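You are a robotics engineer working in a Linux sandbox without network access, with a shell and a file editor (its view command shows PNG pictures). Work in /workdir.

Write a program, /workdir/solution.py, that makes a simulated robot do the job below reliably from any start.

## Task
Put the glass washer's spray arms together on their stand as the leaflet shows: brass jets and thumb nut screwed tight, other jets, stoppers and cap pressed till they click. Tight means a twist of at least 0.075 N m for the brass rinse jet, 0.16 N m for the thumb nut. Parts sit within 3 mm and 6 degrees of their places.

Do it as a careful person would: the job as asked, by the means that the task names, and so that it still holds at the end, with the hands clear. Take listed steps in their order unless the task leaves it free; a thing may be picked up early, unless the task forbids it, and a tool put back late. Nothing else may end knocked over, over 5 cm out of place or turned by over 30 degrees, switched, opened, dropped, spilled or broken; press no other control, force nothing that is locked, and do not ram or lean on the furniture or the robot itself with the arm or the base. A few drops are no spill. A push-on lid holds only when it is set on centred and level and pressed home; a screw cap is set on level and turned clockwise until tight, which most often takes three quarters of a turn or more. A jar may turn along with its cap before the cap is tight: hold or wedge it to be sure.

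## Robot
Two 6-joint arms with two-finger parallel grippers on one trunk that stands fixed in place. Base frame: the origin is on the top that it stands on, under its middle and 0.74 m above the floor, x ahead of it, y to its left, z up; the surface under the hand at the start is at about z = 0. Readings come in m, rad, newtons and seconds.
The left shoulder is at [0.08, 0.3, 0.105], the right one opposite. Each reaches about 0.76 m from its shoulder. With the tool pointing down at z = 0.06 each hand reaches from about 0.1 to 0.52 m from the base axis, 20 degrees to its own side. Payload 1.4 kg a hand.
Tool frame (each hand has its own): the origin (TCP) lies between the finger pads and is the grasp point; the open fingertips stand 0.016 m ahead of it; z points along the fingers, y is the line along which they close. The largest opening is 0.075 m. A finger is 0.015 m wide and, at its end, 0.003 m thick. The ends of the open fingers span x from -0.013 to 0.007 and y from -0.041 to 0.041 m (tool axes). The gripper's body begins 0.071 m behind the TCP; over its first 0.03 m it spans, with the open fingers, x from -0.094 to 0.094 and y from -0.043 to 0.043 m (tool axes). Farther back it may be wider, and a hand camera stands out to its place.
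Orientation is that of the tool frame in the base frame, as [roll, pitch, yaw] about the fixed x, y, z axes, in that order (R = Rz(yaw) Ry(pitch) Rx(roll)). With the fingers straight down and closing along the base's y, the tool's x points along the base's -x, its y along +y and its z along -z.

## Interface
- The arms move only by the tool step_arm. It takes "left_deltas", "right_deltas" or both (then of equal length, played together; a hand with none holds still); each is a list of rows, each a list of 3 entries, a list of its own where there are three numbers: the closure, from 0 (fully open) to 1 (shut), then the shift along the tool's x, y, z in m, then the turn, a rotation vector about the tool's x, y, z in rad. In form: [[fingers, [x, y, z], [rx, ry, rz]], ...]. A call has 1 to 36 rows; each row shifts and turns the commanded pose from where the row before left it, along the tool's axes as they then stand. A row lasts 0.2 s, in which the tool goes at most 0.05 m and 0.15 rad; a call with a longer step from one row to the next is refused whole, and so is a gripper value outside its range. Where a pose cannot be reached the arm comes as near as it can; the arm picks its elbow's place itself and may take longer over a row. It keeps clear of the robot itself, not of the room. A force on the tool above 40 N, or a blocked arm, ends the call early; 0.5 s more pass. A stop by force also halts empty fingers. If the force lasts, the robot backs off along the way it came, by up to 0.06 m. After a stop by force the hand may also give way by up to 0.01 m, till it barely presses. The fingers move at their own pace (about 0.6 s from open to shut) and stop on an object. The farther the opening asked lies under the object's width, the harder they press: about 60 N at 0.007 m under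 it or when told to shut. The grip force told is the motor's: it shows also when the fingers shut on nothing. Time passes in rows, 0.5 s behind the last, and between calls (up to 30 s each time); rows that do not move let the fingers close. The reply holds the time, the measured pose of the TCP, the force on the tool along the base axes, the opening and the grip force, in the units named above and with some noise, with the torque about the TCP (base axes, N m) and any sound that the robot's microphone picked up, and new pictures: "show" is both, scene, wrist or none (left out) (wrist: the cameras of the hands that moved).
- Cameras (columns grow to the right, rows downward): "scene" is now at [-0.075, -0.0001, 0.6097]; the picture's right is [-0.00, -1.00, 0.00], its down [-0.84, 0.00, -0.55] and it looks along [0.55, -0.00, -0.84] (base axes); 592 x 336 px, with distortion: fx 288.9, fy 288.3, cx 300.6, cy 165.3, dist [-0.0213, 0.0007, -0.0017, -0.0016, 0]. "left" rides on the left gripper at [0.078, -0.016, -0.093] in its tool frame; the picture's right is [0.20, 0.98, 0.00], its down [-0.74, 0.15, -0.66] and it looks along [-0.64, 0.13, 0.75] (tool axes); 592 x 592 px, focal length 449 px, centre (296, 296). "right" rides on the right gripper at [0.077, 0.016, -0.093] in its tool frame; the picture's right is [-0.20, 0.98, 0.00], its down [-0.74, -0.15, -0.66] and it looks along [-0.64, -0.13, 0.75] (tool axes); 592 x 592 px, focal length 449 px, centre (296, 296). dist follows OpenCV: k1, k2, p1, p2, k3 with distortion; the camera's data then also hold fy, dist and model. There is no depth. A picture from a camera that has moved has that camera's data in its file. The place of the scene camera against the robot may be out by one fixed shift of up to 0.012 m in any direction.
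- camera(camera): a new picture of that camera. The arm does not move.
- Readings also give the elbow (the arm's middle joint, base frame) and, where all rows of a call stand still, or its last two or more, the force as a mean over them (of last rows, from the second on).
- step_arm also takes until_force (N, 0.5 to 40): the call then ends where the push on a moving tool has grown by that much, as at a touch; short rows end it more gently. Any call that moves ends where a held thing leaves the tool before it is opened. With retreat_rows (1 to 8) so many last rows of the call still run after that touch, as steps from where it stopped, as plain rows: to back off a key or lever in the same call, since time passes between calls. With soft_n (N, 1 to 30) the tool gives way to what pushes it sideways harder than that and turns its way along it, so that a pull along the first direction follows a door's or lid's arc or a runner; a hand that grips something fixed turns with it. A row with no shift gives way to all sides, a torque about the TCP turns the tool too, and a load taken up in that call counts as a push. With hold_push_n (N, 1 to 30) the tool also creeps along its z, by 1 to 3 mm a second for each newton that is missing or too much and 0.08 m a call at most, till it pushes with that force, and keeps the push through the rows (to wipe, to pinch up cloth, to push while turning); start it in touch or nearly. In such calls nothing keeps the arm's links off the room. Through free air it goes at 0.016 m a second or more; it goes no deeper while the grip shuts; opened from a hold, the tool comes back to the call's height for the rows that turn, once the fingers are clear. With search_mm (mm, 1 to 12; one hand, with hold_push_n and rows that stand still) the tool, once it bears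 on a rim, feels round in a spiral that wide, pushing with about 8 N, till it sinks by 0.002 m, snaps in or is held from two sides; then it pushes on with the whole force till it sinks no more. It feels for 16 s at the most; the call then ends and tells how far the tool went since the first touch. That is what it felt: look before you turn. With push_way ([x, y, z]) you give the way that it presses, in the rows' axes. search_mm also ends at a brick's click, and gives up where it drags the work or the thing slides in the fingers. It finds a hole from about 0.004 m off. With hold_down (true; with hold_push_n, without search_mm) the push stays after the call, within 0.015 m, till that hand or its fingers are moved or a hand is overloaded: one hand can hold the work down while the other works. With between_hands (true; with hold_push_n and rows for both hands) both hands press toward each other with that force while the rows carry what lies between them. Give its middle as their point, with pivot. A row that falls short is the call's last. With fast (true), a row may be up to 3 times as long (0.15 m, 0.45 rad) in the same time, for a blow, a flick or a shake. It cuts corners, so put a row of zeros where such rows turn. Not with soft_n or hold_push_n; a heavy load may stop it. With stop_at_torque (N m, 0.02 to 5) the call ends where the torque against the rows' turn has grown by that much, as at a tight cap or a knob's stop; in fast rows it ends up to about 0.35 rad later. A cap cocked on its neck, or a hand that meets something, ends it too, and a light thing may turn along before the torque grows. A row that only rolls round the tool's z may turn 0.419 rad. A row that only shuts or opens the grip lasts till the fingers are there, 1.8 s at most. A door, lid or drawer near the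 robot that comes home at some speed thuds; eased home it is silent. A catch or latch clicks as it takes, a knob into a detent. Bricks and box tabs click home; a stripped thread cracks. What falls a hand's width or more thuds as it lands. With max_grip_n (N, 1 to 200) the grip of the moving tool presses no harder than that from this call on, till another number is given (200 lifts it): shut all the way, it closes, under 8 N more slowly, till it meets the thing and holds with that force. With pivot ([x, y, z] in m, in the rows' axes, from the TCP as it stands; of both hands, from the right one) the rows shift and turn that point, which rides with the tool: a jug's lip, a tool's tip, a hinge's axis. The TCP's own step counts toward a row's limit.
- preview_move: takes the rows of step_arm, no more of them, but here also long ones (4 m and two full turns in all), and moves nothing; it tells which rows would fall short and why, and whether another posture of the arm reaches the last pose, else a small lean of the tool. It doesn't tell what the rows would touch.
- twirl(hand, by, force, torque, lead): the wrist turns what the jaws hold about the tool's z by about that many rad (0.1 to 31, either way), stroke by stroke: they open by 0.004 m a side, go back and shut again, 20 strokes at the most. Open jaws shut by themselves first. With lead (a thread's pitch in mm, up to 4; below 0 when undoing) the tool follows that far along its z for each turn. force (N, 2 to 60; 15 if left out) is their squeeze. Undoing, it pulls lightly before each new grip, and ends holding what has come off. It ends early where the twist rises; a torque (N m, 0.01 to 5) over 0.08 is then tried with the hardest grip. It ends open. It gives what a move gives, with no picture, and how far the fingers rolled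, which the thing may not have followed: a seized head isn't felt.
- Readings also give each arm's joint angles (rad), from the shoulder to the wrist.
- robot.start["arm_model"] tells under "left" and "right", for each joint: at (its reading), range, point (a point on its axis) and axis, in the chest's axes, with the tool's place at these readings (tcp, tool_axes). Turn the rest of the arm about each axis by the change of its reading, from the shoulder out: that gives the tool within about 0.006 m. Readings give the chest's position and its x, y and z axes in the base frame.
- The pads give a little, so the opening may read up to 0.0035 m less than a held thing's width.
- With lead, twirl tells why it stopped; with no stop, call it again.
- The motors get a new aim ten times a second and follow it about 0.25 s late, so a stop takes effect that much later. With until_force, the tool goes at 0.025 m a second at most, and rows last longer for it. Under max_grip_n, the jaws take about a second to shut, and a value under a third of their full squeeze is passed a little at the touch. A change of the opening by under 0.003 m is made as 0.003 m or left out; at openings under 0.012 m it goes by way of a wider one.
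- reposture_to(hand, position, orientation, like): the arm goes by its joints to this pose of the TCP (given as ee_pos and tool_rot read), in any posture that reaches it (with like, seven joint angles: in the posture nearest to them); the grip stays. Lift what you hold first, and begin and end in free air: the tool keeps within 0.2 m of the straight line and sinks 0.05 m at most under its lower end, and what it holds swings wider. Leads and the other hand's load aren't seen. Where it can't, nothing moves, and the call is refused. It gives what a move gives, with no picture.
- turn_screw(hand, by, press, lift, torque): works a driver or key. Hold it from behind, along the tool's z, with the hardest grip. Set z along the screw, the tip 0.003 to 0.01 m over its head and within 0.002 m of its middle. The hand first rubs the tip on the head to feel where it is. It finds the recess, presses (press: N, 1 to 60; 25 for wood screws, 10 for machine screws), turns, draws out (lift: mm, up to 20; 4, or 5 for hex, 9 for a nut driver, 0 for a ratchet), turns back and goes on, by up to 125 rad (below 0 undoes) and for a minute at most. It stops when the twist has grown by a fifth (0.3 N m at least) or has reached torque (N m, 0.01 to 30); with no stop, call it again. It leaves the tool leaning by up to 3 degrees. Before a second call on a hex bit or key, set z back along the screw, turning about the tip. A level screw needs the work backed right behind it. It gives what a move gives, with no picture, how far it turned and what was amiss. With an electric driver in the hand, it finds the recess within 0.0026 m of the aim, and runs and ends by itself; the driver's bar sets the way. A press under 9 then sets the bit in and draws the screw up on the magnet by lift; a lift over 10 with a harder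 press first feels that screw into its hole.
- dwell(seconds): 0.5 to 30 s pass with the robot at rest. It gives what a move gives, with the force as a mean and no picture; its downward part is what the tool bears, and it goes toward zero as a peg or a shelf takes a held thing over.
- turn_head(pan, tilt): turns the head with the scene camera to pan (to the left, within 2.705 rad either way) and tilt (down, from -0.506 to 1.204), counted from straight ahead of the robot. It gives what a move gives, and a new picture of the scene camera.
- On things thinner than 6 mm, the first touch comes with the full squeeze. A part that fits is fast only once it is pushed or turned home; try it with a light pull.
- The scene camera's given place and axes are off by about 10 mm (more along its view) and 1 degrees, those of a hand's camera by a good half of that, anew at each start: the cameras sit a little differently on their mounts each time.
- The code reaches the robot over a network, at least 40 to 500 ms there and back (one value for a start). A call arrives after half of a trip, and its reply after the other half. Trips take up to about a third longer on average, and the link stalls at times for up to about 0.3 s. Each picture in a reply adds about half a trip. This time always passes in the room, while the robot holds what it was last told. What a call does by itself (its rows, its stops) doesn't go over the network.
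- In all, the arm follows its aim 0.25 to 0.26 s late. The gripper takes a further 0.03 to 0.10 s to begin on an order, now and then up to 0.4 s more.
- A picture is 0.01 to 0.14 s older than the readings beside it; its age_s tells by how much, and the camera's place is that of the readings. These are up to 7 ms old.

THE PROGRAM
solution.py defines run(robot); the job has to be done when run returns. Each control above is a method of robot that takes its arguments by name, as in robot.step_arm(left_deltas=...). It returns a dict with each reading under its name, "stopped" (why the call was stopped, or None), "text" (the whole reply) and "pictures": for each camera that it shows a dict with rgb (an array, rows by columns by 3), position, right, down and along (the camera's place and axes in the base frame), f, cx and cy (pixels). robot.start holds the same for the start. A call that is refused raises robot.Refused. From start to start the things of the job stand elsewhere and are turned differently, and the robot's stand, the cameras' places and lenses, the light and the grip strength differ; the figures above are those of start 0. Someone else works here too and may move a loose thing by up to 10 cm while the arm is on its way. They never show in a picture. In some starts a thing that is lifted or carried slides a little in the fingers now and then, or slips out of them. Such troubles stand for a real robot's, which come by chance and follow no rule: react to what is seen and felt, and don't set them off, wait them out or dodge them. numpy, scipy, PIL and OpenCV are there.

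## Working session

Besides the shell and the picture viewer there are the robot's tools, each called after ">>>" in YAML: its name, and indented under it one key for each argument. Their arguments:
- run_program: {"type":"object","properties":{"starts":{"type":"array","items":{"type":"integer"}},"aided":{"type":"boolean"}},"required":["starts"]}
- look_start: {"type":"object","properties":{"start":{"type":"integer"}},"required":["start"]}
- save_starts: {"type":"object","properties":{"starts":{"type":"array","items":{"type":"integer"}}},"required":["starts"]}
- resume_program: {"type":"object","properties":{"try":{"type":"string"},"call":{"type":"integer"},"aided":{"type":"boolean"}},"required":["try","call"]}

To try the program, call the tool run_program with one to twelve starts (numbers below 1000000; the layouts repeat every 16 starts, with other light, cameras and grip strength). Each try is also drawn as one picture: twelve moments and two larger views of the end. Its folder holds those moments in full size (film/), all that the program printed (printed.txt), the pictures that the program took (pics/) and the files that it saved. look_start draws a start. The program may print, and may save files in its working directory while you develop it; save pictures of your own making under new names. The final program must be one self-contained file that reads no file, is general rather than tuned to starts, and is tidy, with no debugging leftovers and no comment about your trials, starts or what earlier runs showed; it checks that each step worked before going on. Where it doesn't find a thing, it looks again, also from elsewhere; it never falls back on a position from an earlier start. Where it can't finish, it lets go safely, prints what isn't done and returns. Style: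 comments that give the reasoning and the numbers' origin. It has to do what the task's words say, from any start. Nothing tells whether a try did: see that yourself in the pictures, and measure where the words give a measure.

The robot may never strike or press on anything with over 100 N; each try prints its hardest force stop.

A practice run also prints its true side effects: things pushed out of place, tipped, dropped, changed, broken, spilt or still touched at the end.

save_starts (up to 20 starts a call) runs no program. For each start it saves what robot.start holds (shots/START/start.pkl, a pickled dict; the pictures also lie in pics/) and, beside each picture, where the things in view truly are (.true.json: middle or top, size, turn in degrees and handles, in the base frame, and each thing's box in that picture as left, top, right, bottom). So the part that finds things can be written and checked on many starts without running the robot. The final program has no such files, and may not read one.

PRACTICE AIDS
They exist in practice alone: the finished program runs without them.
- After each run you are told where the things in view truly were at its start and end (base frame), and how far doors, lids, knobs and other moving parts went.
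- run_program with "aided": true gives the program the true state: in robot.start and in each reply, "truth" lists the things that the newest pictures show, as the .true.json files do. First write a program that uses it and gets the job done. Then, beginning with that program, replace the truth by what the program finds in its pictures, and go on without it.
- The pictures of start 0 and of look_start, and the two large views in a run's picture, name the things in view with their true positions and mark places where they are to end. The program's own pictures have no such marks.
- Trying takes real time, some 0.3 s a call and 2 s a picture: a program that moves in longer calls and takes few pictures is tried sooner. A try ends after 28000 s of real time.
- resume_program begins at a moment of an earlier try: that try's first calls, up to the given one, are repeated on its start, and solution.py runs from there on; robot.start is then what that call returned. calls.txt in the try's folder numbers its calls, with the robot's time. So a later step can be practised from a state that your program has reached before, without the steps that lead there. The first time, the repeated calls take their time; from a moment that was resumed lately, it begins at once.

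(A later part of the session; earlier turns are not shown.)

```bash
cd /workdir; cat src/70_hands.py src/75_plan.py
```

```text
# ---------------------------------------------------------------- looking, reaching and grasping

DOWN = np.diag([-1., 1, -1])
PAD = np.array([1.5, 0, 11]) * MM  # the middle of the pads, 5 mm short of their tips
LEANS = np.arange(-170, 181, 10) * DEG
SPINS = np.arange(24) * 15 * DEG
ROOM = 12 * MM  # by which the fingers open wider than a part
PARKED = np.array([-1.05, .05, 1.3, 1.25, np.pi / 2, 0])  # high, and turned out to the arm's own side
HOVER = 12 * MM  # from this far above its host a held part doesn't hide it from the camera


def attitude(yaw, lean):
    """The tool's axes: straight down, leant so that the camera sinks, and turned about the upright."""
    return rot(np.multiply.outer(yaw, UP)) @ rot(np.multiply.outer(lean, -EY)) @ DOWN


@functools.cache
def holds(kind):
    """Each lean and grip height for this kind of part, and the tool's poses on the part for them at each spin."""
    leans, grips = np.array(list(itertools.product(LEANS, kind.grips))).T
    R = attitude(SPINS, leans[:, None])
    return leans, grips, frame(R, grips[:, None, None] * UP - R @ PAD)


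class Hands:
    """Both arms at work in the world: safe travel, search, and picking and putting parts."""

    def __init__(self, robot):
        self.robot, self.arms = robot, [Arm(robot, hand) for hand in ('right', 'left')]
        self.world = self.busy = None

    def look(self, arm, near=None, within=.06):
        """Takes in a picture of this hand's camera, and searches it for parts about a place."""
        view = self.world.take_in(arm, arm.picture())
        if near is not None:
            self.world.search(view, near, within)
        return view

    def on_spindle(self, pose):
        return norm((pose - self.world.stand.pose)[:2, 3]) < 8 * MM

    def overview(self):
        """A picture of the scene camera with both arms out of its way."""
        if self.busy:
            self.travel(self.busy, PARKED)
        return self.robot.turn_head(pan=0, tilt=.88)['pictures']['scene']

    def survey(self):
        picture = self.overview()
        self.world.follow_stand(picture)
        self.world.glance(picture)

    def begin(self):
        """Finds the furniture and calibrates the arms; all over again if the stand was moved meanwhile."""
        for arm in self.arms:
            high = arm.angles - [0, .3, 0, 0, 0, 0]
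            arm.follow(np.vstack([np.linspace(arm.angles, high, 8), np.linspace(high, PARKED, 30)]), .04)
        picture = self.overview()
        for _ in range(3):
            self.world = World(self.arms)
            self.world.locate_furniture(picture)
            for arm in self.arms[::-1]:
                self.calibrate(arm)
            first, picture = picture, self.overview()
            before, after = (World.sweep(View(shot), STAND).pose for shot in (first, picture))
            if norm(before[:2, 3] - after[:2, 3]) < 6 * MM and abs(np.cross(before[:3, 0], after[:3, 0])[2]) < .04:
                break
        self.world.glance(picture)

    def calibrate(self, arm):
        """Three looks at the stand, which has the clearest edges, from different postures."""
        away = self.world.stand.pose[:3, 3] - arm.chain.points[0]
        for short, swing, roll in (.05, 0, 0), (.09, -.2 * arm.side, -.7 * arm.side), (.02, .15 * arm.side, 0):
            azimuth = np.arctan2(away[1], away[0]) + swing
            place = arm.chain.points[0] * [1, 1, 0] + (norm(away[:2]) - short) * heading(azimuth) + .19 * UP
            poses = frame(rot(np.outer(np.arange(10, 50, 5) * DEG, np.cross(heading(azimuth), UP)))
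                          @ attitude(azimuth + roll, 0), place)
            self.travel(arm, poses[np.argmax(arm.chain.slack(arm.angles_for(poses)) > .1)])
            self.look(arm)

    def travel(self, arm, goal, opening=None):
        """Goes to a pose, or to joint angles, by the shortest of some ever higher ways that is clear."""
        if self.busy not in (None, arm):
            self.travel(self.busy, PARKED)
        self.busy = arm
        end = arm.angles_for(goal) if goal.ndim > 1 else goal
        if arm.chain.slack(end) < .012:
            raise Setback('a pose is out of reach')
        if goal is PARKED and norm(end - arm.angles) < .1:
            return
        if arm.held:  # a part is well off its peg, its socket or the spindle before it goes sideways
            part = arm.pose @ arm.held.pose
            arm.go(arm.upwards(arm.angles, max(.025, self.on_spindle(part) * ((SPINDLE_TOP + 14) * MM - part[2, 3]))))
        points = self.world.obstacles(arm.pose_at(np.linspace(arm.angles, end, 9))[:, :3, 3], detail=0)
        ways = []
        for rise, fall, swing in itertools.product((0, .04, .1), (0, .04, .1), (0, .12, .25, .4, .6)):
            out, back = arm.upwards(arm.angles, rise), arm.upwards(end, fall)[::-1]
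            share = np.linspace(0, 1, 26)[1:-1, None]
            middle = out[-1] + (back[0] - out[-1]) * (3 - 2 * share) * share ** 2
            middle[:, 1] -= swing * np.sin(np.pi * share[:, 0]) ** .7  # the shoulder lifts the whole arm
            ways.append((rise + fall + .6 * swing, np.vstack([out, middle, back])[1:]))
        best = None
        for length, path in sorted(ways, key=lambda way: way[0]):
            q = np.vstack([arm.angles, path])
            gap = np.minimum(*arm.gaps(q, max(arm.width, opening or 0), points, self.world.floor, arm.held)[:2])
            gone = np.r_[0, np.cumsum(norm(np.diff(arm.pose_at(q)[:, :3, 3], axis=0), axis=1))]
            wanted = np.minimum(20 * MM, np.minimum(gap[0] + .1 * gone, gap[-1] + .1 * (gone[-1] - gone)) - 2 * MM)
            lack = max(0, (wanted - gap).max())
            if best is None or lack < best[0]:
                best = lack, path, gap
            if not lack:
                break
        lack, path, gap = best
        if lack and gap[1:-1].min() < min(0, gap[0], gap[-1]) - 2 * MM and not arm.held and goal is not PARKED:
            raise Setback('no way is clear')
        arm.opening = arm.opening if opening is None else opening
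        trouble = arm.follow(path, np.clip(1.6 * np.minimum(gap[1:], gap[:-1]), .014, .04))
        miss = offset(arm.pose, arm.pose_at(end))  # a look and a finer move come next, so nearly there will do
        if 'held thing' in (trouble or '') or (trouble or arm.held) and (norm(miss[:3]) > .015 or norm(miss[3:]) > .12):
            raise Setback(trouble or 'the hand is caught')

    def explore(self, found, near=None, looks=24):
        """Looks over the table until found() holds, each time from where most is to be seen that wasn't yet."""
        world = self.world
        cells = np.mgrid[-.05:.66:.02, -.8:.5:.02, .01:.02].reshape(3, -1).T
        if near is None:
            apart = np.min([norm(np.maximum(np.abs(cells - board.pose[:3, 3])[:, :2] - BOARD_HALF, 0), axis=1)
                            for board in world.boards], 0)
        else:
            apart = norm(cells - near, axis=1)
        worth = 1 / (1 + (apart / .06) ** 4)
        for thing in world.loose():  # what only the scene camera has seen may well be something else
            worth[norm(cells - thing.middle, axis=1) < .02] += 20 * (near is None and not thing.score)
        worth[cKDTree(world.obstacles(cells, world.loose() + [world.stand], 0)).query(cells)[0] < .02] *= .05
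        options = []
        for arm in self.arms:
            grid = np.array([(azimuth * DEG, *reach, roll) for azimuth in range(-90, 91, 15) for roll in (0, -1.7, 1.7)
                             for reach in ((.2, 0), (.26, 0), (.32, .1), (.39, .25), (.46, .45))])
            azimuth, radius, lean, roll = grid.T
            poses = frame(rot(lean[:, None] * np.cross(heading(azimuth), UP)) @ attitude(azimuth + roll, 0),
                          arm.chain.points[0] * [1, 1, 0] + radius[:, None] * heading(azimuth) + .14 * UP)
            q = arm.angles_for(poses)
            poses, q = poses[arm.chain.slack(q) > .06], q[arm.chain.slack(q) > .06]
            gap = arm.gaps(q, .075, world.obstacles(poses[:, :3, 3], detail=0), world.floor)[0]
            view = View(self.robot.start['pictures'][arm.hand])
            view.pose = arm.camera
            view.free[view.silhouette([Thing(body, arm.pose @ frame(p=side * .0375 * EY))
                                       for body, side in zip(FINGERS, (1, -1))] + [Thing(RAIL, arm.pose)], 22)] = 0
            view.free[:22] = view.free[-22:] = view.free[:, :22] = view.free[:, -22:] = 0
            for k in np.flatnonzero(gap > .02):
                view.pose = poses[k] @ arm.mount
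                options.append((arm, q[k], view.shows(cells) & (view.scale(cells) > 1350)))
        for _ in range(looks):
            if found():
                return True
            k = np.argmax([worth @ seen / (2 + norm((q - arm.angles) * [1.5, 1, 1, 0, 1, 1]) + 3 * (arm is not self.busy))
                           for arm, q, seen in options])
            arm, q, seen = options.pop(k)
            try:
                self.travel(arm, q, .075)
            except Setback:
                continue
            self.look(arm, arm.pose[:3, 3], 1)
            worth[seen] *= .06
        return found()




# ---------------------------------------------------------------- choosing how to hold a part

SCREW_GRIP = 10.5 * MM  # a height of the pads over the seat that suits the part all the way down its thread
REGRASP = 3  # what setting a part down and taking it anew costs, in the units of strain()
AWKWARD = 7  # in the same units: rather than take a part at such a cost, the hand first pushes it elsewhere
FORK = .52  # a round part that is pushed stays between finger tips that are this share of its width apart


class Seat:
    """A place for a kind of part, in the axes of the thing that takes it, and how it is put there.

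    The part must find its way in `depth` above the seat, and is clear of its host from `clear` on. All in mm.
    """

    def __init__(self, kind, how, host, at, depth, clear, R=np.eye(3)):
        self.kind, self.how, self.host, self.depth, self.clear = kind, how, host, depth * MM, clear * MM
        self.place = frame(R, np.array(at) * MM)

    @property
    def pose(self):
        return self.host.pose @ self.place


class Planner:
    """Weighs all holds on a part by how well they suit both where it lies and where it is to go."""

    def __init__(self, world):
        self.world, self.failures = world, []

    def strain(self, arm, poses, opening, rises, points, own=None, brush=2 * MM):
        """What it costs to have the tool at each of these heights above each pose; infinite where it can't be.

        Joints near their stops, a leaning tool, little room round the hand, a blocked view and having gone wrong
        before all add to it. The hand may brush that deep into what is in its way.
        """
        shape, poses = poses.shape[:-2], poses.reshape(-1, 4, 4)
        cost = np.full((len(rises), len(poses)), np.inf)
        alive = np.flatnonzero((poses[:, 2, 2] < -.45) & (np.abs(poses[:, 2, 1]) < .6))
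        for row, rise in zip(cost, rises):
            if len(alive):
                q = arm.angles_for(raised(poses[alive], rise))
                slack = arm.chain.slack(q)
                alive, q, slack = (values[slack > .04] for values in (alive, q, slack))
            if len(alive):
                gap, height, sight = arm.gaps(q, opening, points, self.world.floor)
                blind = np.clip(1 - sight / (4 * MM), 0, 1) * (rise >= rises[1])
                if own is not None:  # the part itself is meant to be no farther than ROOM / 2 from the pads
                    gap = np.minimum(gap, 1.5 * arm.gaps(q, opening, own, self.world.floor)[0])
                    blind += 2.5 * blind ** 2  # and it can't be taken unseen
                row[alive] = (np.maximum(0, 1 - slack / .25) ** 2 * 2 + (1 + poses[alive, 2, 2]) * 2
                              + np.maximum(0, 1 - gap / (7 * MM)) ** 2 * 4 + np.maximum(0, 1 - height / (3.5 * MM)) ** 2 * 2
                              + blind)
                row[alive[(gap < -brush) | (height < .3 * MM)]] = np.inf
                alive = alive[np.isfinite(row[alive])]
        for other, pose in self.failures:
            cost += 1.5 * (other is arm) * (norm(offset(poses, pose).reshape(-1, 2, 3), axis=2) < [.02, .5]).all(1)
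        return np.maximum.accumulate(cost).reshape((len(rises),) + shape)

    def taking(self, arm, thing, *same):
        """The cost of each hold on a part where it lies."""
        kind = thing.kind
        points = self.world.obstacles(thing.middle, [thing, *same])
        own = apply(thing.pose, kind.few_dots)
        cost = self.strain(arm, thing.pose @ holds(kind)[2], kind.width + ROOM, (.035, .012, 0), points, own)[-1]
        if kind.height < .02 and thing.pose[2, 2] > .5:  # the finger tips may pass over a low part
            cost = cost + (holds(kind)[1][:, None] - kind.grips[0]) / (8 * MM)
        return cost + (kind is BRASS_JET) * np.abs(np.sin(3 * SPINS))

    def putting(self, arm, seat, poses):
        """The cost of each of these tool poses for a part on its seat, and how far above it the hand must let go."""
        rises = np.r_[seat.clear + HOVER, np.linspace(max(0, seat.depth - 9 * MM), 0, int(seat.depth / .012) + 1)]
        points = self.world.obstacles(seat.pose[:3, 3])
        cost = self.strain(arm, poses, seat.kind.width + .7 * ROOM, rises, points)[1:]
        cost = cost + ((rises[1:] / (30 * MM)) ** 2).reshape((-1,) + (1,) * (cost.ndim - 1))
        cost, rise = cost.min(0), rises[1:][cost.argmin(0)]
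        if seat.how == 'screw':  # a first turn before letting go starts the thread
            cost = cost + np.isinf(np.roll(cost, cost.shape[-1] // 4, -1))
        return cost, rise

    def stroking(self, arm, seat, poses, points):
        """The cost of having the tool at each of these poses about a part on its thread, and of coming down to it."""
        opening = seat.kind.width + ROOM
        return [self.strain(arm, poses, opening, rises, points)[-1] for rises in ((2 * MM, 0), (.022, .01, 0))]

    def strokes(self, thing, seat):
        """The best arm, first tool pose and sweep for turning a part: one to three flats of a hexagon a stroke."""
        leans, options = np.arange(-20, 41, 5)[:, None] * DEG, []
        R = attitude(SPINS, leans)
        poses = frame(level(thing.pose)[:3, :3], seat.pose[:3, 3] + SCREW_GRIP * UP) @ frame(R, -R @ PAD)
        points = self.world.obstacles(thing.middle, [thing])
        for arm in self.world.arms:
            there, coming = self.stroking(arm, seat, poses, points)
            ahead = np.maximum.accumulate([np.roll(there, k, -1) for k in range(13)])
            for flats in 1, 2, 3:
                cost = ahead[4 * flats] + coming / 2 + (leans / (8 * DEG)) ** 2 + 6 / flats + (arm.side > 0)
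                cost = cost + 99 * (thing.kind is BRASS_JET) * np.abs(np.sin(3 * SPINS))
                options.append((cost.min(), arm, poses.reshape(-1, 4, 4)[cost.argmin()], flats * np.pi / 3))
        cost, *best = min(options, key=lambda option: option[0])
        if not cost < 60:
            raise Setback(f'no hand can turn the {thing.kind.name}')
        return best

    def finishing(self, arm, seat):
        """The cost of putting a part on its seat from each hold. A round part may be turned on the way."""
        leans, _, poses = holds(seat.kind)
        cost = self.putting(arm, seat, seat.pose @ poses)[0]
        bearable = {'slip': 60, 'rest': np.inf, 'press': 15 if seat.kind is STOPPER else 22, 'screw': 22}[seat.how]
        cost = cost + (leans[:, None] / DEG / bearable) ** 2
        if seat.kind.long:
            return np.minimum(cost, np.roll(cost, len(SPINS) // 2, 1))
        return np.broadcast_to(cost.min(1, keepdims=True), cost.shape)

    def rests(self, kind):
        """The seats on a bare spot of the table that both arms reach well: upright, then lying in several directions."""
        spots = np.mgrid[.16:.3:.01, -.2:.12:.01, :1].reshape(3, -1).T
        room = cKDTree(self.world.obstacles(spots, detail=0)[:, :2]).query(spots[:, :2])[0]
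        room[self.world.floor(spots, .03) > 0] = 0
        spot = spots[np.argmax(np.minimum(room, .09) - .1 * norm(spots - [.22, 0, 0], axis=1))]
        lying = [rot(yaw * UP) @ rot(np.pi / 2 * EY) for yaw in SPINS[::3]] * (not kind.long and not kind.two_way)
        return [Seat(kind, 'rest', Thing(None, frame(p=spot)), (0, 0, -(kind.corners @ R[2]).min() / MM), 0, 0, R)
                for R in [np.eye(3)] + lying]

    @staticmethod
    def tips(rest):
        """The angles by which a part may be let go askew on a rest and will fall into place, and what each costs.

        A stopper on its narrow stem topples at 19 degrees, all else at over 30.
        """
        most = 0 if rest.kind.long else 1 if rest.kind is STOPPER and rest.pose[2, 2] > .5 else 2
        steps = np.arange(-most, most + 1)
        return steps * (LEANS[1] - LEANS[0]), 1.5 * (steps / max(most, 1)) ** 2

    def setting_down(self, arm, rest):
        """The cost of setting the held part down on a rest, the tool's pose for that, and the part's afterwards."""
        (tips, extra), places = self.tips(rest), rest.pose @ frame(rot(np.outer(SPINS, UP)))
        R = rot(np.outer(tips, EY))[:, None]
        poses = arm.grounded(places @ inv(arm.held.pose) @ frame(R, PAD - R @ PAD))
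        cost = self.putting(arm, rest, poses)[0] + extra[:, None]
        tip, spin = np.unravel_index(cost.argmin(), cost.shape)
        return cost.min(), poses[tip, spin], places[spin]

    def choose(self, things, seat):
        """The best part to take and what that costs; the arm, what each hold costs it later, and where the part
        goes next: to its seat, or to a rest on the way there.

        The table lets the hand lean 50 degrees one way and 30 the other. So a part that stands on its head is first
        laid on its side, and one that lies may first be stood up.
        """
        arms = self.world.arms
        goals, after = [seat], [np.array([self.finishing(arm, seat) for arm in arms])]
        for thing in things:
            if thing.kind.two_way and abs(thing.pose[2, 2]) < .5:  # either end may become its top
                thing.pose = min(thing.pose, thing.flipped, key=lambda pose: np.min(
                    after[0] + [self.taking(arm, Thing(thing.kind, pose), thing) for arm in arms]))
        take = np.array([[self.taking(arm, thing) for arm in arms] for thing in things])
        unsure = np.array([2 * (thing.score < .42) for thing in things]).reshape(-1, 1, 1, 1, 1)
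        for rest in self.rests(seat.kind):
            if (take[:, None] + np.array(after)).min() < take.min() + after[0].min() + REGRASP * min(len(goals), 2):
                break
            there = np.array([self.finishing(arm, rest) for arm in arms])
            askew = np.min([np.roll(there, round(tip / (LEANS[1] - LEANS[0])) * len(seat.kind.grips), 1) + extra
                            for tip, extra in zip(*self.tips(rest))], 0)
            goals.append(rest)
            after.append(askew + REGRASP + (there + np.min(after[:2], 0)).min())
        total = take[:, None] + np.array(after) + unsure
        if not np.isfinite(total.min()):
            return max(things, key=lambda thing: thing.score), np.inf, None, None, None
        which, goal, arm, *hold = np.unravel_index(total.argmin(), total.shape)
        return things[which], take[(which, arm, *hold)], arms[arm], after[goal][arm], goals[goal]

    def shoving(self, thing):
        """The best arm, first tool pose and shift for pushing a part to where there is more room, if there is one."""
        world, start, own = self.world, thing.middle, apply(thing.pose, thing.kind.few_dots)
        radius, points = norm((thing.dots - start)[:, :2], axis=1).max(), world.obstacles(start, [thing])
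        lengths, fork = np.arange(0, .14, .01), FORK * thing.kind.width
        paths = start + lengths[:, None] * heading(SPINS)[:, None]
        about = np.vstack([points, ROBOT.dots])
        room = cKDTree(about[about[:, 2] < .06, :2]).query(paths[..., :2])[0]
        floor = world.floor(paths, .7 * radius)
        # A part can be pushed off a board, but not onto one.
        clear = (room > min(room[0, 0], radius + 5 * MM) - 2 * MM) & (np.diff(floor, prepend=floor[0, 0]) <= 0)
        worth = np.minimum(room, .06) - 2 * (world.floor(paths, .03) - world.floor(paths, -.01)) - .08 * lengths
        worth = np.where(np.cumprod(clear, 1) * (lengths > .02), worth - worth[0, 0], -1)
        # The flat side of the fingers leads, or else their slanting back, leant till it is steep.
        back, lean, roll, height = np.array([(back, lean + 35 * back, *rest) for back in (0, 1) for lean, *rest in
                                             itertools.product((-15, 0, 15), range(-36, 37, 9), (3.5, 11))]).T
        options = [(np.inf, None)]
        for k, arm in itertools.product(np.flatnonzero(worth.max(1) > 0), world.arms):
            R = attitude(SPINS[k] + np.pi * (1 - back), lean * DEG) @ rot(np.outer(roll * DEG, EX))
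            tips = (start - heading(SPINS[k]) * (radius + 7 * MM)) * [1, 1, 0] + np.outer(
                world.floor(start, -.5 * radius) + height * MM + fork / 2 * np.abs(np.sin(roll * DEG)), UP)
            poses = frame(R, tips - R @ (PAD + 5 * MM * UP))
            extra = back + height / 7 + (roll / 40) ** 2 + ((lean - 35 * back) / 20) ** 2
            cost = self.strain(arm, poses, fork, (.035, .012, 0), points, own, 4 * MM)[-1]
            for shift, gain in zip(paths[k, 1:worth[k].argmax() + 1] - start, worth[k, 1:]):
                poses, extra, cost = (values[np.isfinite(cost)] for values in (poses, extra, cost))
                if len(cost):
                    moved = nudge(poses, np.r_[shift, 0, 0, 0])
                    cost = np.maximum(cost, self.strain(arm, moved, fork, (0, 0), points, None, 4 * MM)[0])
                    options += [((cost + extra).min() - 150 * gain, (arm, poses[(cost + extra).argmin()], shift))] * bool(gain > 0)
        return min(options, key=lambda option: option[0])[1]
```

```bash
cd /workdir; cat src/80_job.py
```

```text
# ---------------------------------------------------------------- the job

CLICK = 1.2 * MM  # how far a push fit sinks as it clicks


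class Unfinished(Exception):
    """A part could not be put in its place."""


class Job(Hands):
    def __init__(self, robot):
        super().__init__(robot)
        self.planner = self.trying = self.stuck = None
        self.last_seen, self.screwed, self.searches, self.done = {}, 0, 0, []

    def grasp_for(self, arm, thing, after):
        """The best tool pose on a part, given what each hold costs later. The present attitude is a little preferred."""
        poses = thing.pose @ holds(thing.kind)[2]
        cost = self.planner.taking(arm, thing) + after + .4 * norm(offset(poses, arm.pose)[..., 3:], axis=-1)
        if not np.isfinite(cost.min()):
            raise Setback(f'no hold on the {thing.kind.name} will do')
        best = np.unravel_index(cost.argmin(), cost.shape)
        self.trying = arm, poses[best]
        return holds(thing.kind)[2][best]

    def look_at(self, arm, thing):
        """The part as it turns out to lie in a new picture."""
        view = self.look(arm, thing.middle)
        found = [other for other in self.world.loose(thing.kind) if norm(other.middle - thing.middle) < .025
                 and other in view.fits and view.fits[other].score > (.33 if other.kind.long or other.kind is SLEEVE else .42)]
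        if not found:
            if thing in self.world.slots and (self.world.in_view(view, thing) > .5 or not thing.score):
                self.world.forget(thing)
            raise Setback(f'no {thing.kind.name} shows there')
        found = min(found, key=lambda other: norm(other.middle - thing.middle))
        if found is not thing and found.pose[:3, 2] @ thing.pose[:3, 2] < .95:
            self.trying = None
            raise Setback(f'the {thing.kind.name} lies otherwise')
        return found

    def pick(self, arm, thing, after):
        kind = thing.kind

        def over(height):
            """The grasp, raised till the pads are that far above the part, or above the spindle that it is on."""
            top = thing.dots[norm(thing.dots - thing.middle, axis=1) < .03, 2].max()
            if self.on_spindle(thing.pose):
                top, height = SPINDLE_TOP * MM, height / 2
            return raised(thing.pose @ hold, top + height - apply(thing.pose @ hold, PAD)[2])

        hold, self.last_seen[kind] = self.grasp_for(arm, thing, after), thing.middle
        for height in .03, .022, .022:
            self.travel(arm, over(height), kind.width + ROOM)
            say('arrived', (offset(arm.pose, over(height)) * SC).round(1))
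            thing = self.look_at(arm, thing)
            hold = self.grasp_for(arm, thing, after)
            miss = offset(over(height), arm.pose)
            if norm(miss[:2]) < 10 * MM and norm(miss[3:]) < .3:
                break
        goal = thing.pose @ hold
        self.world.forget(thing)
        arm.move(over(.013), raised(goal, .5 * MM), pace=.01)
        arm.settle(apply(goal, PAD), PAD, 2.2 * MM, 1.5 * MM)
        say('at grasp', desc(thing), (offset(arm.pose, goal) * SC).round(1))
        arm.grip(0)
        say('width', arm.width, arm.reply[arm.hand + '_grip_force'])
        if not -4.5 * MM < arm.width - kind.width < 3 * MM:
            raise Setback(f'the fingers missed the {kind.name}')
        # The pads centre the part and turn its axis square to them.
        held = inv(arm.pose) @ thing.pose
        square = rot(np.cross(held[:3, 2], unit(held[:3, 2] * [1, 0, 1]))) @ held[:3, :3]
        arm.held = Thing(kind, frame(square, apply(held, kind.grips[0] * UP) * [1, 0, 1] - kind.grips[0] * square[:, 2]))
        arm.held.doubt = spread((1, .15, 1), (.7, 3, 1 if kind.long else 8))

    def fetch(self, seat):
        """Picks up a part for this seat, and returns where to put it next."""
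        known = functools.partial(self.world.loose, seat.kind)
        if not known():
            self.survey()
        if not known() and seat.kind in self.last_seen:
            self.explore(known, self.last_seen[seat.kind], 6)
        if not known() and not self.explore(known):
            self.searches += 1
            raise (Setback if self.searches < 3 else Unfinished)(f'no {seat.kind.name} is to be seen')
        things, self.stuck = [self.stuck] if self.stuck in known() else known(), None
        thing, cost, arm, after, goal = self.planner.choose(things, seat)
        say('plan', desc(thing), '%.1f' % cost, arm and arm.hand, goal and goal.how)
        shove = cost > AWKWARD and thing.score > .3 and not seat.kind.long and self.planner.shoving(thing)
        if shove:
            self.shove(thing, *shove)
            raise Setback(f'the {seat.kind.name} is hard to get at')
        if not arm:  # it, or what seems to be in the way, may have been seen wrongly
            self.explore(lambda: False, thing.middle, 2)
            raise Setback(f'no hold on a {seat.kind.name} will do')
        self.pick(arm, thing, after)
        return goal

    def shove(self, thing, arm, first, shift):
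        """Pushes a part along the table with the finger tips."""
        self.trying, before = (arm, first), thing.middle
        say('shove', arm.hand, (shift * 1000).round(), first[:3, 0], first[:3, 2])
        fork, hidden = FORK * thing.kind.width, first[:3, 0] @ shift < 0  # by the fingers, unless they are open
        self.travel(arm, raised(first, .035), thing.kind.width + ROOM if hidden else fork)
        thing = self.look_at(arm, thing)
        first = nudge(first, np.r_[(thing.middle - before)[:2], 0, 0, 0, 0])
        arm.grip(fork)
        arm.move(raised(first, .012), first, pace=.008)
        arm.settle(apply(first, PAD), PAD, 2.5 * MM, 1.5 * MM)
        say('behind', (offset(arm.pose, first) * SC).round(1))
        self.trying = None
        self.world.forget(thing)
        self.last_seen[thing.kind] = thing.middle + shift
        arm.move(nudge(first, np.r_[shift, 0, 0, 0]), pace=.006)
        say('shoved', (offset(arm.pose, nudge(first, np.r_[shift, 0, 0, 0])) * SC).round(1))
        self.back_off(arm)
        arm.grip(.075)

    def aim(self, arm, seat, turn, rise):
        """The tool pose that has the held part this far above its seat, turned so about its axis."""
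        return raised(seat.pose @ frame(rot(np.multiply.outer(turn, UP))), rise) @ inv(arm.held.pose)

    def short_of(self, arm, seat):
        """How far the held part still is above its seat."""
        return (arm.pose @ arm.held.pose - seat.pose)[2, 3]

    def best_turn(self, arm, seat):
        """The cost of putting the held part on this seat, its turn there, and the height at which to let go."""
        turns = np.array([0, np.pi]) if seat.kind.long else np.arange(48) * 7.5 * DEG
        cost, rises = self.planner.putting(arm, seat, self.aim(arm, seat, turns, 0))
        return cost.min(), turns[cost.argmin()], rises[cost.argmin()]

    def bring(self, arm, seat):
        """Brings the held part over its seat. Returns its turn there and the height at which to let go."""
        for surveyed in False, True:
            cost, turn, rise = self.best_turn(arm, seat)
            if not np.isfinite(cost):
                raise Setback('this hold will not do')
            self.trying = arm, self.aim(arm, seat, turn, 0)
            self.travel(arm, self.aim(arm, seat, turn, seat.clear + HOVER))
            say('arrived', (offset(arm.pose, self.aim(arm, seat, turn, seat.clear + HOVER)) * SC).round(1), 'cost %.2f rise %d' % (cost, rise * 1000))
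            axis, fits = arm.held.pose[:3, 2], self.look(arm).fits
            if axis @ arm.held.pose[:3, 2] < np.cos(20 * DEG):
                raise Setback(f'the {seat.kind.name} has turned in the fingers')
            if surveyed or any(fits[host].score > .38 and fits[host].all_round > .15
                               for host in (self.world.stand, seat.host) if host in fits):
                return turn, rise
            self.survey()

    def over_tip(self, arm, seat, turn):
        """Lowers the held part a little way over the spindle's tip: too little to press hard if it is caught on top."""
        arm.move(self.aim(arm, seat, turn, seat.clear + 5 * MM), pace=.008)
        arm.settle(apply(seat.pose, (seat.clear + 5 * MM) * UP), arm.held.pose[:3, 3], 2 * MM, 3 * MM, 2)
        arm.move(self.aim(arm, seat, turn, seat.clear - 12 * MM), pace=.008)
        say('over tip', (offset(arm.pose, self.aim(arm, seat, turn, seat.clear)) * SC).round(1))
        if self.short_of(arm, seat) > seat.clear - 4 * MM:
            raise Setback(f'the {seat.kind.name} misses the spindle')

    def thread_in(self, arm, seat, turn, rise, push=0):
        """Lines the held part up just over its seat and lowers it till it is that far above it. Returns its turn."""
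        gap = 3 * MM
        arm.move(self.aim(arm, seat, turn, seat.depth + gap), pace=.008)
        for _ in range(3):
            # The shoulder alone closes the gap, on a slightly slanting arc.
            point = arm.held.pose[:3, 3]
            rate = (lever(arm.pose[:3, :3] @ point) @ arm.chain.rates(arm.q)[1])[:3, 1]
            arm.settle(apply(seat.pose, seat.depth * UP) + rate / rate[2] * gap, point, .75 * MM, 1.5 * MM)
            self.look(arm)
            miss = apply(arm.pose, arm.held.pose[:3, 3]) - apply(seat.pose, seat.depth * UP)
            say('miss', (miss - rate / rate[2] * miss[2])[:2] * 1000, '%.1f' % (miss[2] * 1000))
            if norm(miss - rate / rate[2] * miss[2]) < 1.1 * MM:
                break
        inside = arm.angles - np.eye(6)[1] * (miss[2] + 2 * MM) / rate[2]
        arm.go([inside, *arm.way(arm.pose_at(inside), self.aim(arm, seat, turn, rise))], .005, free=False, push=push)
        say('down', (offset(arm.pose, self.aim(arm, seat, turn, 0)) * SC).round(1))
        if self.short_of(arm, seat) > seat.depth - 2.5 * MM and not seat.kind.long:
            turn -= self.turn_on(arm, seat, turn, 60 * DEG, 6)  # with all joints moving, a chamfer can steer the hand
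        if self.short_of(arm, seat) > seat.depth - 2.5 * MM:
            raise Setback(f'the {seat.kind.name} does not go on')
        return turn

    def turn_on(self, arm, seat, turn, angle, push):
        """Pushes the held part down and turns it clockwise by as much of the angle as the hold allows."""
        angles = np.arange(0, angle + .1, .1)
        poses = self.aim(arm, seat, turn - angles, self.short_of(arm, seat))
        cost = self.planner.stroking(arm, seat, poses, self.world.obstacles(seat.pose[:3, 3]))[0]
        last = np.cumprod(np.isfinite(cost)).sum() - 2
        if last < 2 or arm.follow(arm.angles_for(poses[1:last + 1]), .04, free=False, push=push):
            return 0
        say('turned on', last * 6, (offset(arm.pose, self.aim(arm, seat, turn - angles[last], 0)) * SC).round(1))
        return angles[last]

    def let_go(self, arm, seat, turn, away=None):
        """Leaves the part on its seat, and checks that it isn't caught higher up."""
        world, thing = self.world, Thing(seat.kind, seat.pose @ frame(rot(turn * UP)))
        if seat.how == 'screw':
            thing.pose = raised(thing.pose, self.short_of(arm, seat))
        arm.let_go(.8 * ROOM)
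        world.loosen(world.stand, spread((1, 1, 0), (0, 0, .4)))
        world.attach(thing, seat.host, spread((.3, .3, 1), (.4, .4, .6)))
        self.back_off(arm, away)
        view = self.look(arm)
        score = view.fits[thing].score if thing in view.fits else 0
        say('placed', 'z %.1f' % (1000 * (inv(world.stand.pose) @ thing.pose)[2, 3]), '%.2f' % score)
        if seat.how == 'slip':
            doubt, others = spread((.7, .7, 2), 2), world.in_front(view, thing.middle, seat.kind.radius, thing)
            fit = max((view.find(seat.kind, raised(thing.pose, height), doubt, 4, others)
                       for height in np.arange(5 * MM, seat.depth + 4 * MM, 5 * MM)), key=lambda fit: fit.score)
            say('higher', '%.1f %.2f' % (1000 * (fit.pose - seat.pose)[2, 3], fit.score))
            if fit.score > max(score + .15, .5) and (fit.pose - seat.pose)[2, 3] > 3 * MM:
                world.forget(thing)
                self.stuck = world.enter(Thing(seat.kind, fit.pose), doubt)
                raise Setback(f'the {seat.kind.name} is caught above its place')
        return thing

    @staticmethod
    def back_off(arm, away=None):
        """Takes the open hand straight up from a part, as far as the arm can."""
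        away = raised(arm.pose, .025) if away is None else away
        path = arm.angles_for(nudge(arm.pose, np.outer(np.linspace(0, 1, 12)[1:], offset(away, arm.pose))))
        path = path[np.cumprod(arm.chain.slack(path) > .012) > 0]
        if len(path):
            arm.follow(path)

    def rest(self, arm, seat):
        """Sets the part down on the table, to be taken anew."""
        cost, goal, pose = self.planner.setting_down(arm, seat)
        if not np.isfinite(cost):
            raise Setback('this hold will not do')
        self.trying = arm, goal
        self.travel(arm, raised(goal, HOVER))
        self.look(arm)
        arm.move(arm.grounded(goal), pace=.005, free=False, push=2)
        say('down', (offset(arm.pose, goal) * SC).round(1), 'cost %.2f tilt %d' % (cost, np.degrees(np.arccos((arm.pose @ arm.held.pose)[2, 2]))))
        if (arm.pose - arm.grounded(arm.pose))[2, 3] > 6 * MM:
            raise Setback(f'something is under the {seat.kind.name}')
        arm.let_go(ROOM)
        self.last_seen[seat.kind] = self.world.enter(Thing(seat.kind, pose), spread((3, 3, .5), (1, 1, 8))).middle
        self.back_off(arm)
        self.look(arm, pose[:3, 3])

    def slip(self, arm, seat):
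        """Slips the part over the spindle, whose shoulder is the narrow place."""
        turn, rise = self.bring(arm, seat)
        top = arm.pose
        self.over_tip(arm, seat, turn)
        turn = self.thread_in(arm, seat, turn, max(rise, seat.depth - 9 * MM))
        if self.short_of(arm, seat) > rise + 3 * MM:
            arm.move(self.aim(arm, seat, turn, rise), pace=.008, free=False)
            say('down', (offset(arm.pose, self.aim(arm, seat, turn, 0)) * SC).round(1))
        return self.let_go(arm, seat, turn, raised(top, -5 * MM))

    def press(self, arm, seat):
        """Presses the part home till it clicks: a jet takes about 16 N and a stopper about 22.

        The wash arm tips by 4 degrees under a push on its end, which cocks a stopper that is held. So what doesn't
        click between the fingers is let go, and pressed with their shut tips.
        """
        turn, _ = self.bring(arm, seat)
        arm.heard = ''
        turn = self.thread_in(arm, seat, turn, 0)
        if not arm.clicks(arm.held.pose[:3, 3], 22):
            say('eased', self.short_of(arm, seat) * 1000)
            if self.short_of(arm, seat) > 4 * MM:
                raise Setback(f'the {seat.kind.name} does not go on')
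            thing, R = Thing(seat.kind, raised(seat.pose, CLICK)), arm.pose[:3, :3]
            arm.let_go(.8 * ROOM)
            self.stuck = self.world.enter(thing, spread((.7, .7, 2), 2))
            tip = PAD + np.array([np.clip(-30 * R[2, 0], -5.5, 5.5), 0, 5]) * MM  # their lowest edge, if they lean
            top = apply(thing.pose, seat.kind.height * UP)
            arm.move(frame(R, top + 5 * MM * UP - R @ tip))
            arm.grip(0)
            arm.settle(top + 3 * MM * UP, tip, 1.5 * MM, 1.5 * MM)
            arm.move(frame(R, top - R @ tip), pace=.005, free=False)
            say('tips down', (offset(arm.pose, frame(R, top - R @ tip)) * SC).round(1))
            if not arm.clicks(tip, 27, 32, 37, 42, 47):
                raise Setback(f'the {seat.kind.name} does not click')
            self.world.forget(thing)
        return self.let_go(arm, seat, turn)

    def screw(self, arm, seat):
        """Sets the part on its thread, and starts it with up to half a turn."""
        turn = self.thread_in(arm, seat, self.bring(arm, seat)[0], 3 * MM, 4)
        self.screwed = self.turn_on(arm, seat, turn, np.pi, 3)
        return self.let_go(arm, seat, turn - self.screwed)

    @staticmethod
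    def swing(arm, seat, pose, first, last):
        """The joint angles as a pose of the tool goes clockwise about a seat's axis, from one angle to another."""
        turns = np.linspace(first, last, int(abs(last - first) / .1) + 2)[1:]
        return arm.angles_for(seat.pose @ frame(rot(np.outer(-turns, UP))) @ inv(seat.pose) @ pose)

    def stroke(self, arm, seat, sweep):
        """Grips the part, turns it and lets go. Tells whether it was tight.

        The pads slip before the thread can take harm. Near its end the turn goes by steps, each with a check: the
        twist read is the true one plus up to 0.1 N m of friction, and a tight hexagon pries the fingers apart.
        """
        turns, tight, squeeze = THREADS[seat.kind]
        arm.grip(0, squeeze)
        try:
            if abs(arm.width - seat.kind.width) > 4 * MM:
                raise Setback(f'the fingers missed the {seat.kind.name}')
            pose, narrowest, done = arm.pose, arm.width, 0
            arm.held = Thing(seat.kind, inv(pose) @ seat.pose)
            while done < sweep - .01:
                slack = (turns - .2) * 2 * np.pi - self.screwed
                step = min(sweep - done, max(slack, 20 * DEG))
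                arm.go(self.swing(arm, seat, pose, done, done + step), .04, free=False, push=3 * (self.screwed < 4), twist=.3)
                done, self.screwed, narrowest = done + step, self.screwed + step, min(narrowest, arm.width)
                say('turned %.2f' % (self.screwed / 2 / np.pi), (offset(arm.pose @ arm.held.pose, seat.pose) * SC).round(1), 'T', arm.torque, arm.width, arm.reply[arm.hand + '_grip_force'])
                if slack < .5 and (arm.torque[2] > tight + .13 or arm.width > narrowest + 1.3 * MM):
                    return True
        finally:
            arm.let_go(ROOM)

    def tighten(self, thing, seat):
        arm, start, sweep = self.planner.strokes(thing, seat)
        say('strokes', arm.hand, '%.1f' % sweep, start[:3, 2])
        self.trying, place = (arm, start), inv(seat.pose) @ start
        self.travel(arm, raised(start, .022), seat.kind.width + ROOM)
        self.look(arm)
        start = seat.pose @ place
        arm.move(raised(start, .013), start, pace=.01)
        self.world.loosen(thing, spread((0, 0, 4), (0, 0, 30)))
        while self.screwed < (THREADS[seat.kind][0] + 3) * 2 * np.pi:
            arm.settle(apply(start, PAD), PAD, 1.5 * MM, 1.5 * MM)
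            if self.stroke(arm, seat, sweep):
                thing.pose = frame(thing.pose[:3, :3], seat.pose[:3, 3])
                self.world.loosen(self.world.stand, spread((1, 1, 0), (0, 0, 1)))
                self.back_off(arm)
                self.look(arm)
                return say('home', desc(thing), (offset(thing.pose, seat.pose) * SC).round(1))
            arm.go(self.swing(arm, seat, start, sweep, 0), .04, fast=True)
        raise Unfinished(f'the {seat.kind.name} does not come tight')

    def recover(self):
        """Keeps a part that is still held. An empty hand opens, backs off and looks what has become of its part."""
        arm = self.busy
        self.planner.failures += [self.trying] * bool(self.trying)
        self.trying = None
        if arm.held and arm.width > arm.held.kind.width - 6 * MM:
            return
        lost, place = arm.held, apply(arm.pose, PAD)
        shut = arm.opening == 0
        if shut:
            arm.let_go(2 * ROOM)
        if place[2] < .03 or shut:
            self.back_off(arm)
        self.look(arm, place, 1)
        if lost:
            self.last_seen[lost.kind] = place * [1, 1, 0]
            self.survey()

    def mount(self, seat):
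        """Gets one part onto this seat, by way of rests if need be. A hold that fails three times is given up."""
        goal, thing, tries, trouble, self.searches = seat, None, 0, None, 0
        for _ in range(30):
            try:
                if trouble:
                    self.recover()
                self.trying = trouble = None
                if not thing:
                    if not self.busy.held:
                        goal, tries = self.fetch(seat), 0
                    tries += 1
                    if tries > 3:
                        goal = self.rest_for(self.busy)
                    thing = getattr(self, goal.how)(self.busy, goal)
                if thing and seat.how == 'screw':
                    self.tighten(thing, seat)
                if thing:
                    self.done.append(seat.kind)
                    save(self, seat.kind.name)
                    return thing
            except (Setback, self.robot.Refused) as setback:
                say('SETBACK', setback)
                trouble = setback
        raise Unfinished(trouble or f'no hold on the {seat.kind.name} will do')

    def rest_for(self, arm):
        """The rest that suits the present hold best; an upright one is preferred."""
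        rests = self.planner.rests(arm.held.kind)
        return min(rests, key=lambda rest: self.planner.setting_down(arm, rest)[0] + 2 * (rest is not rests[0]))

    def assemble(self):
        """The leaflet's steps in their order. The heights (mm) are those of the collar, the forks and the nipples."""
        self.begin()
        self.planner, stand = Planner(self.world), self.world.stand

        def on_spindle(kind, z, turn=0):
            return self.mount(Seat(kind, 'slip', stand, (0, 0, z), SPINDLE_SHOULDER - z, SPINDLE_TOP - z, rot(turn * UP)))

        def in_pairs(kind, how, host, x, z, depth):
            for end in 1, -1:
                self.mount(Seat(kind, how, host, (end * x, 0, z), depth, depth))

        on_spindle(RING, 26.8)
        wash_arm = on_spindle(WASH_ARM, 37.8)
        for kind, x in zip((BLUE_JET, BLUE_JET, ORANGE_JET), WASH_NIPPLES):
            in_pairs(kind, 'press', wash_arm, x, 18.2, 8.6)
        in_pairs(STOPPER, 'press', wash_arm, END_HOLE, 8.5, 9)
        on_spindle(SLEEVE, 63)
        on_spindle(RING, 85.8)
        rinse_arm = on_spindle(RINSE_ARM, 94.3, np.pi / 2)
        for x in RINSE_NIPPLES:
            in_pairs(BRASS_JET, 'screw', rinse_arm, x, 16.8, 8)
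        on_spindle(RING, 113.3)
        self.mount(Seat(NUT, 'screw', stand, (0, 0, SPINDLE_SHOULDER), *[SPINDLE_TOP - SPINDLE_SHOULDER] * 2))
        self.mount(Seat(CAP, 'press', stand, (0, 0, SPINDLE_TOP - 9), 9, 9))

    def leave(self):
        """Sets down what is still held, and takes the hand out of the way."""
        arm = self.busy
        for _ in range(3):
            with contextlib.suppress(Setback, self.robot.Refused):
                if arm.held:
                    self.rest(arm, self.rest_for(arm))
                return self.travel(arm, PARKED)


def run(robot):
    job = Job(robot)
    try:
        job.assemble()
    except (Unfinished, Setback, robot.Refused) as trouble:
        left = [f'{count - job.done.count(kind)} {kind.name}' for kind, count in INVENTORY.items()
                if job.done.count(kind) < count]
        print(f'Not finished: {trouble}. Not in place: {", ".join(left)}.')
    else:
        print('All parts are in place, clicked in or screwed tight.')
    if job.busy:
        job.leave()
```

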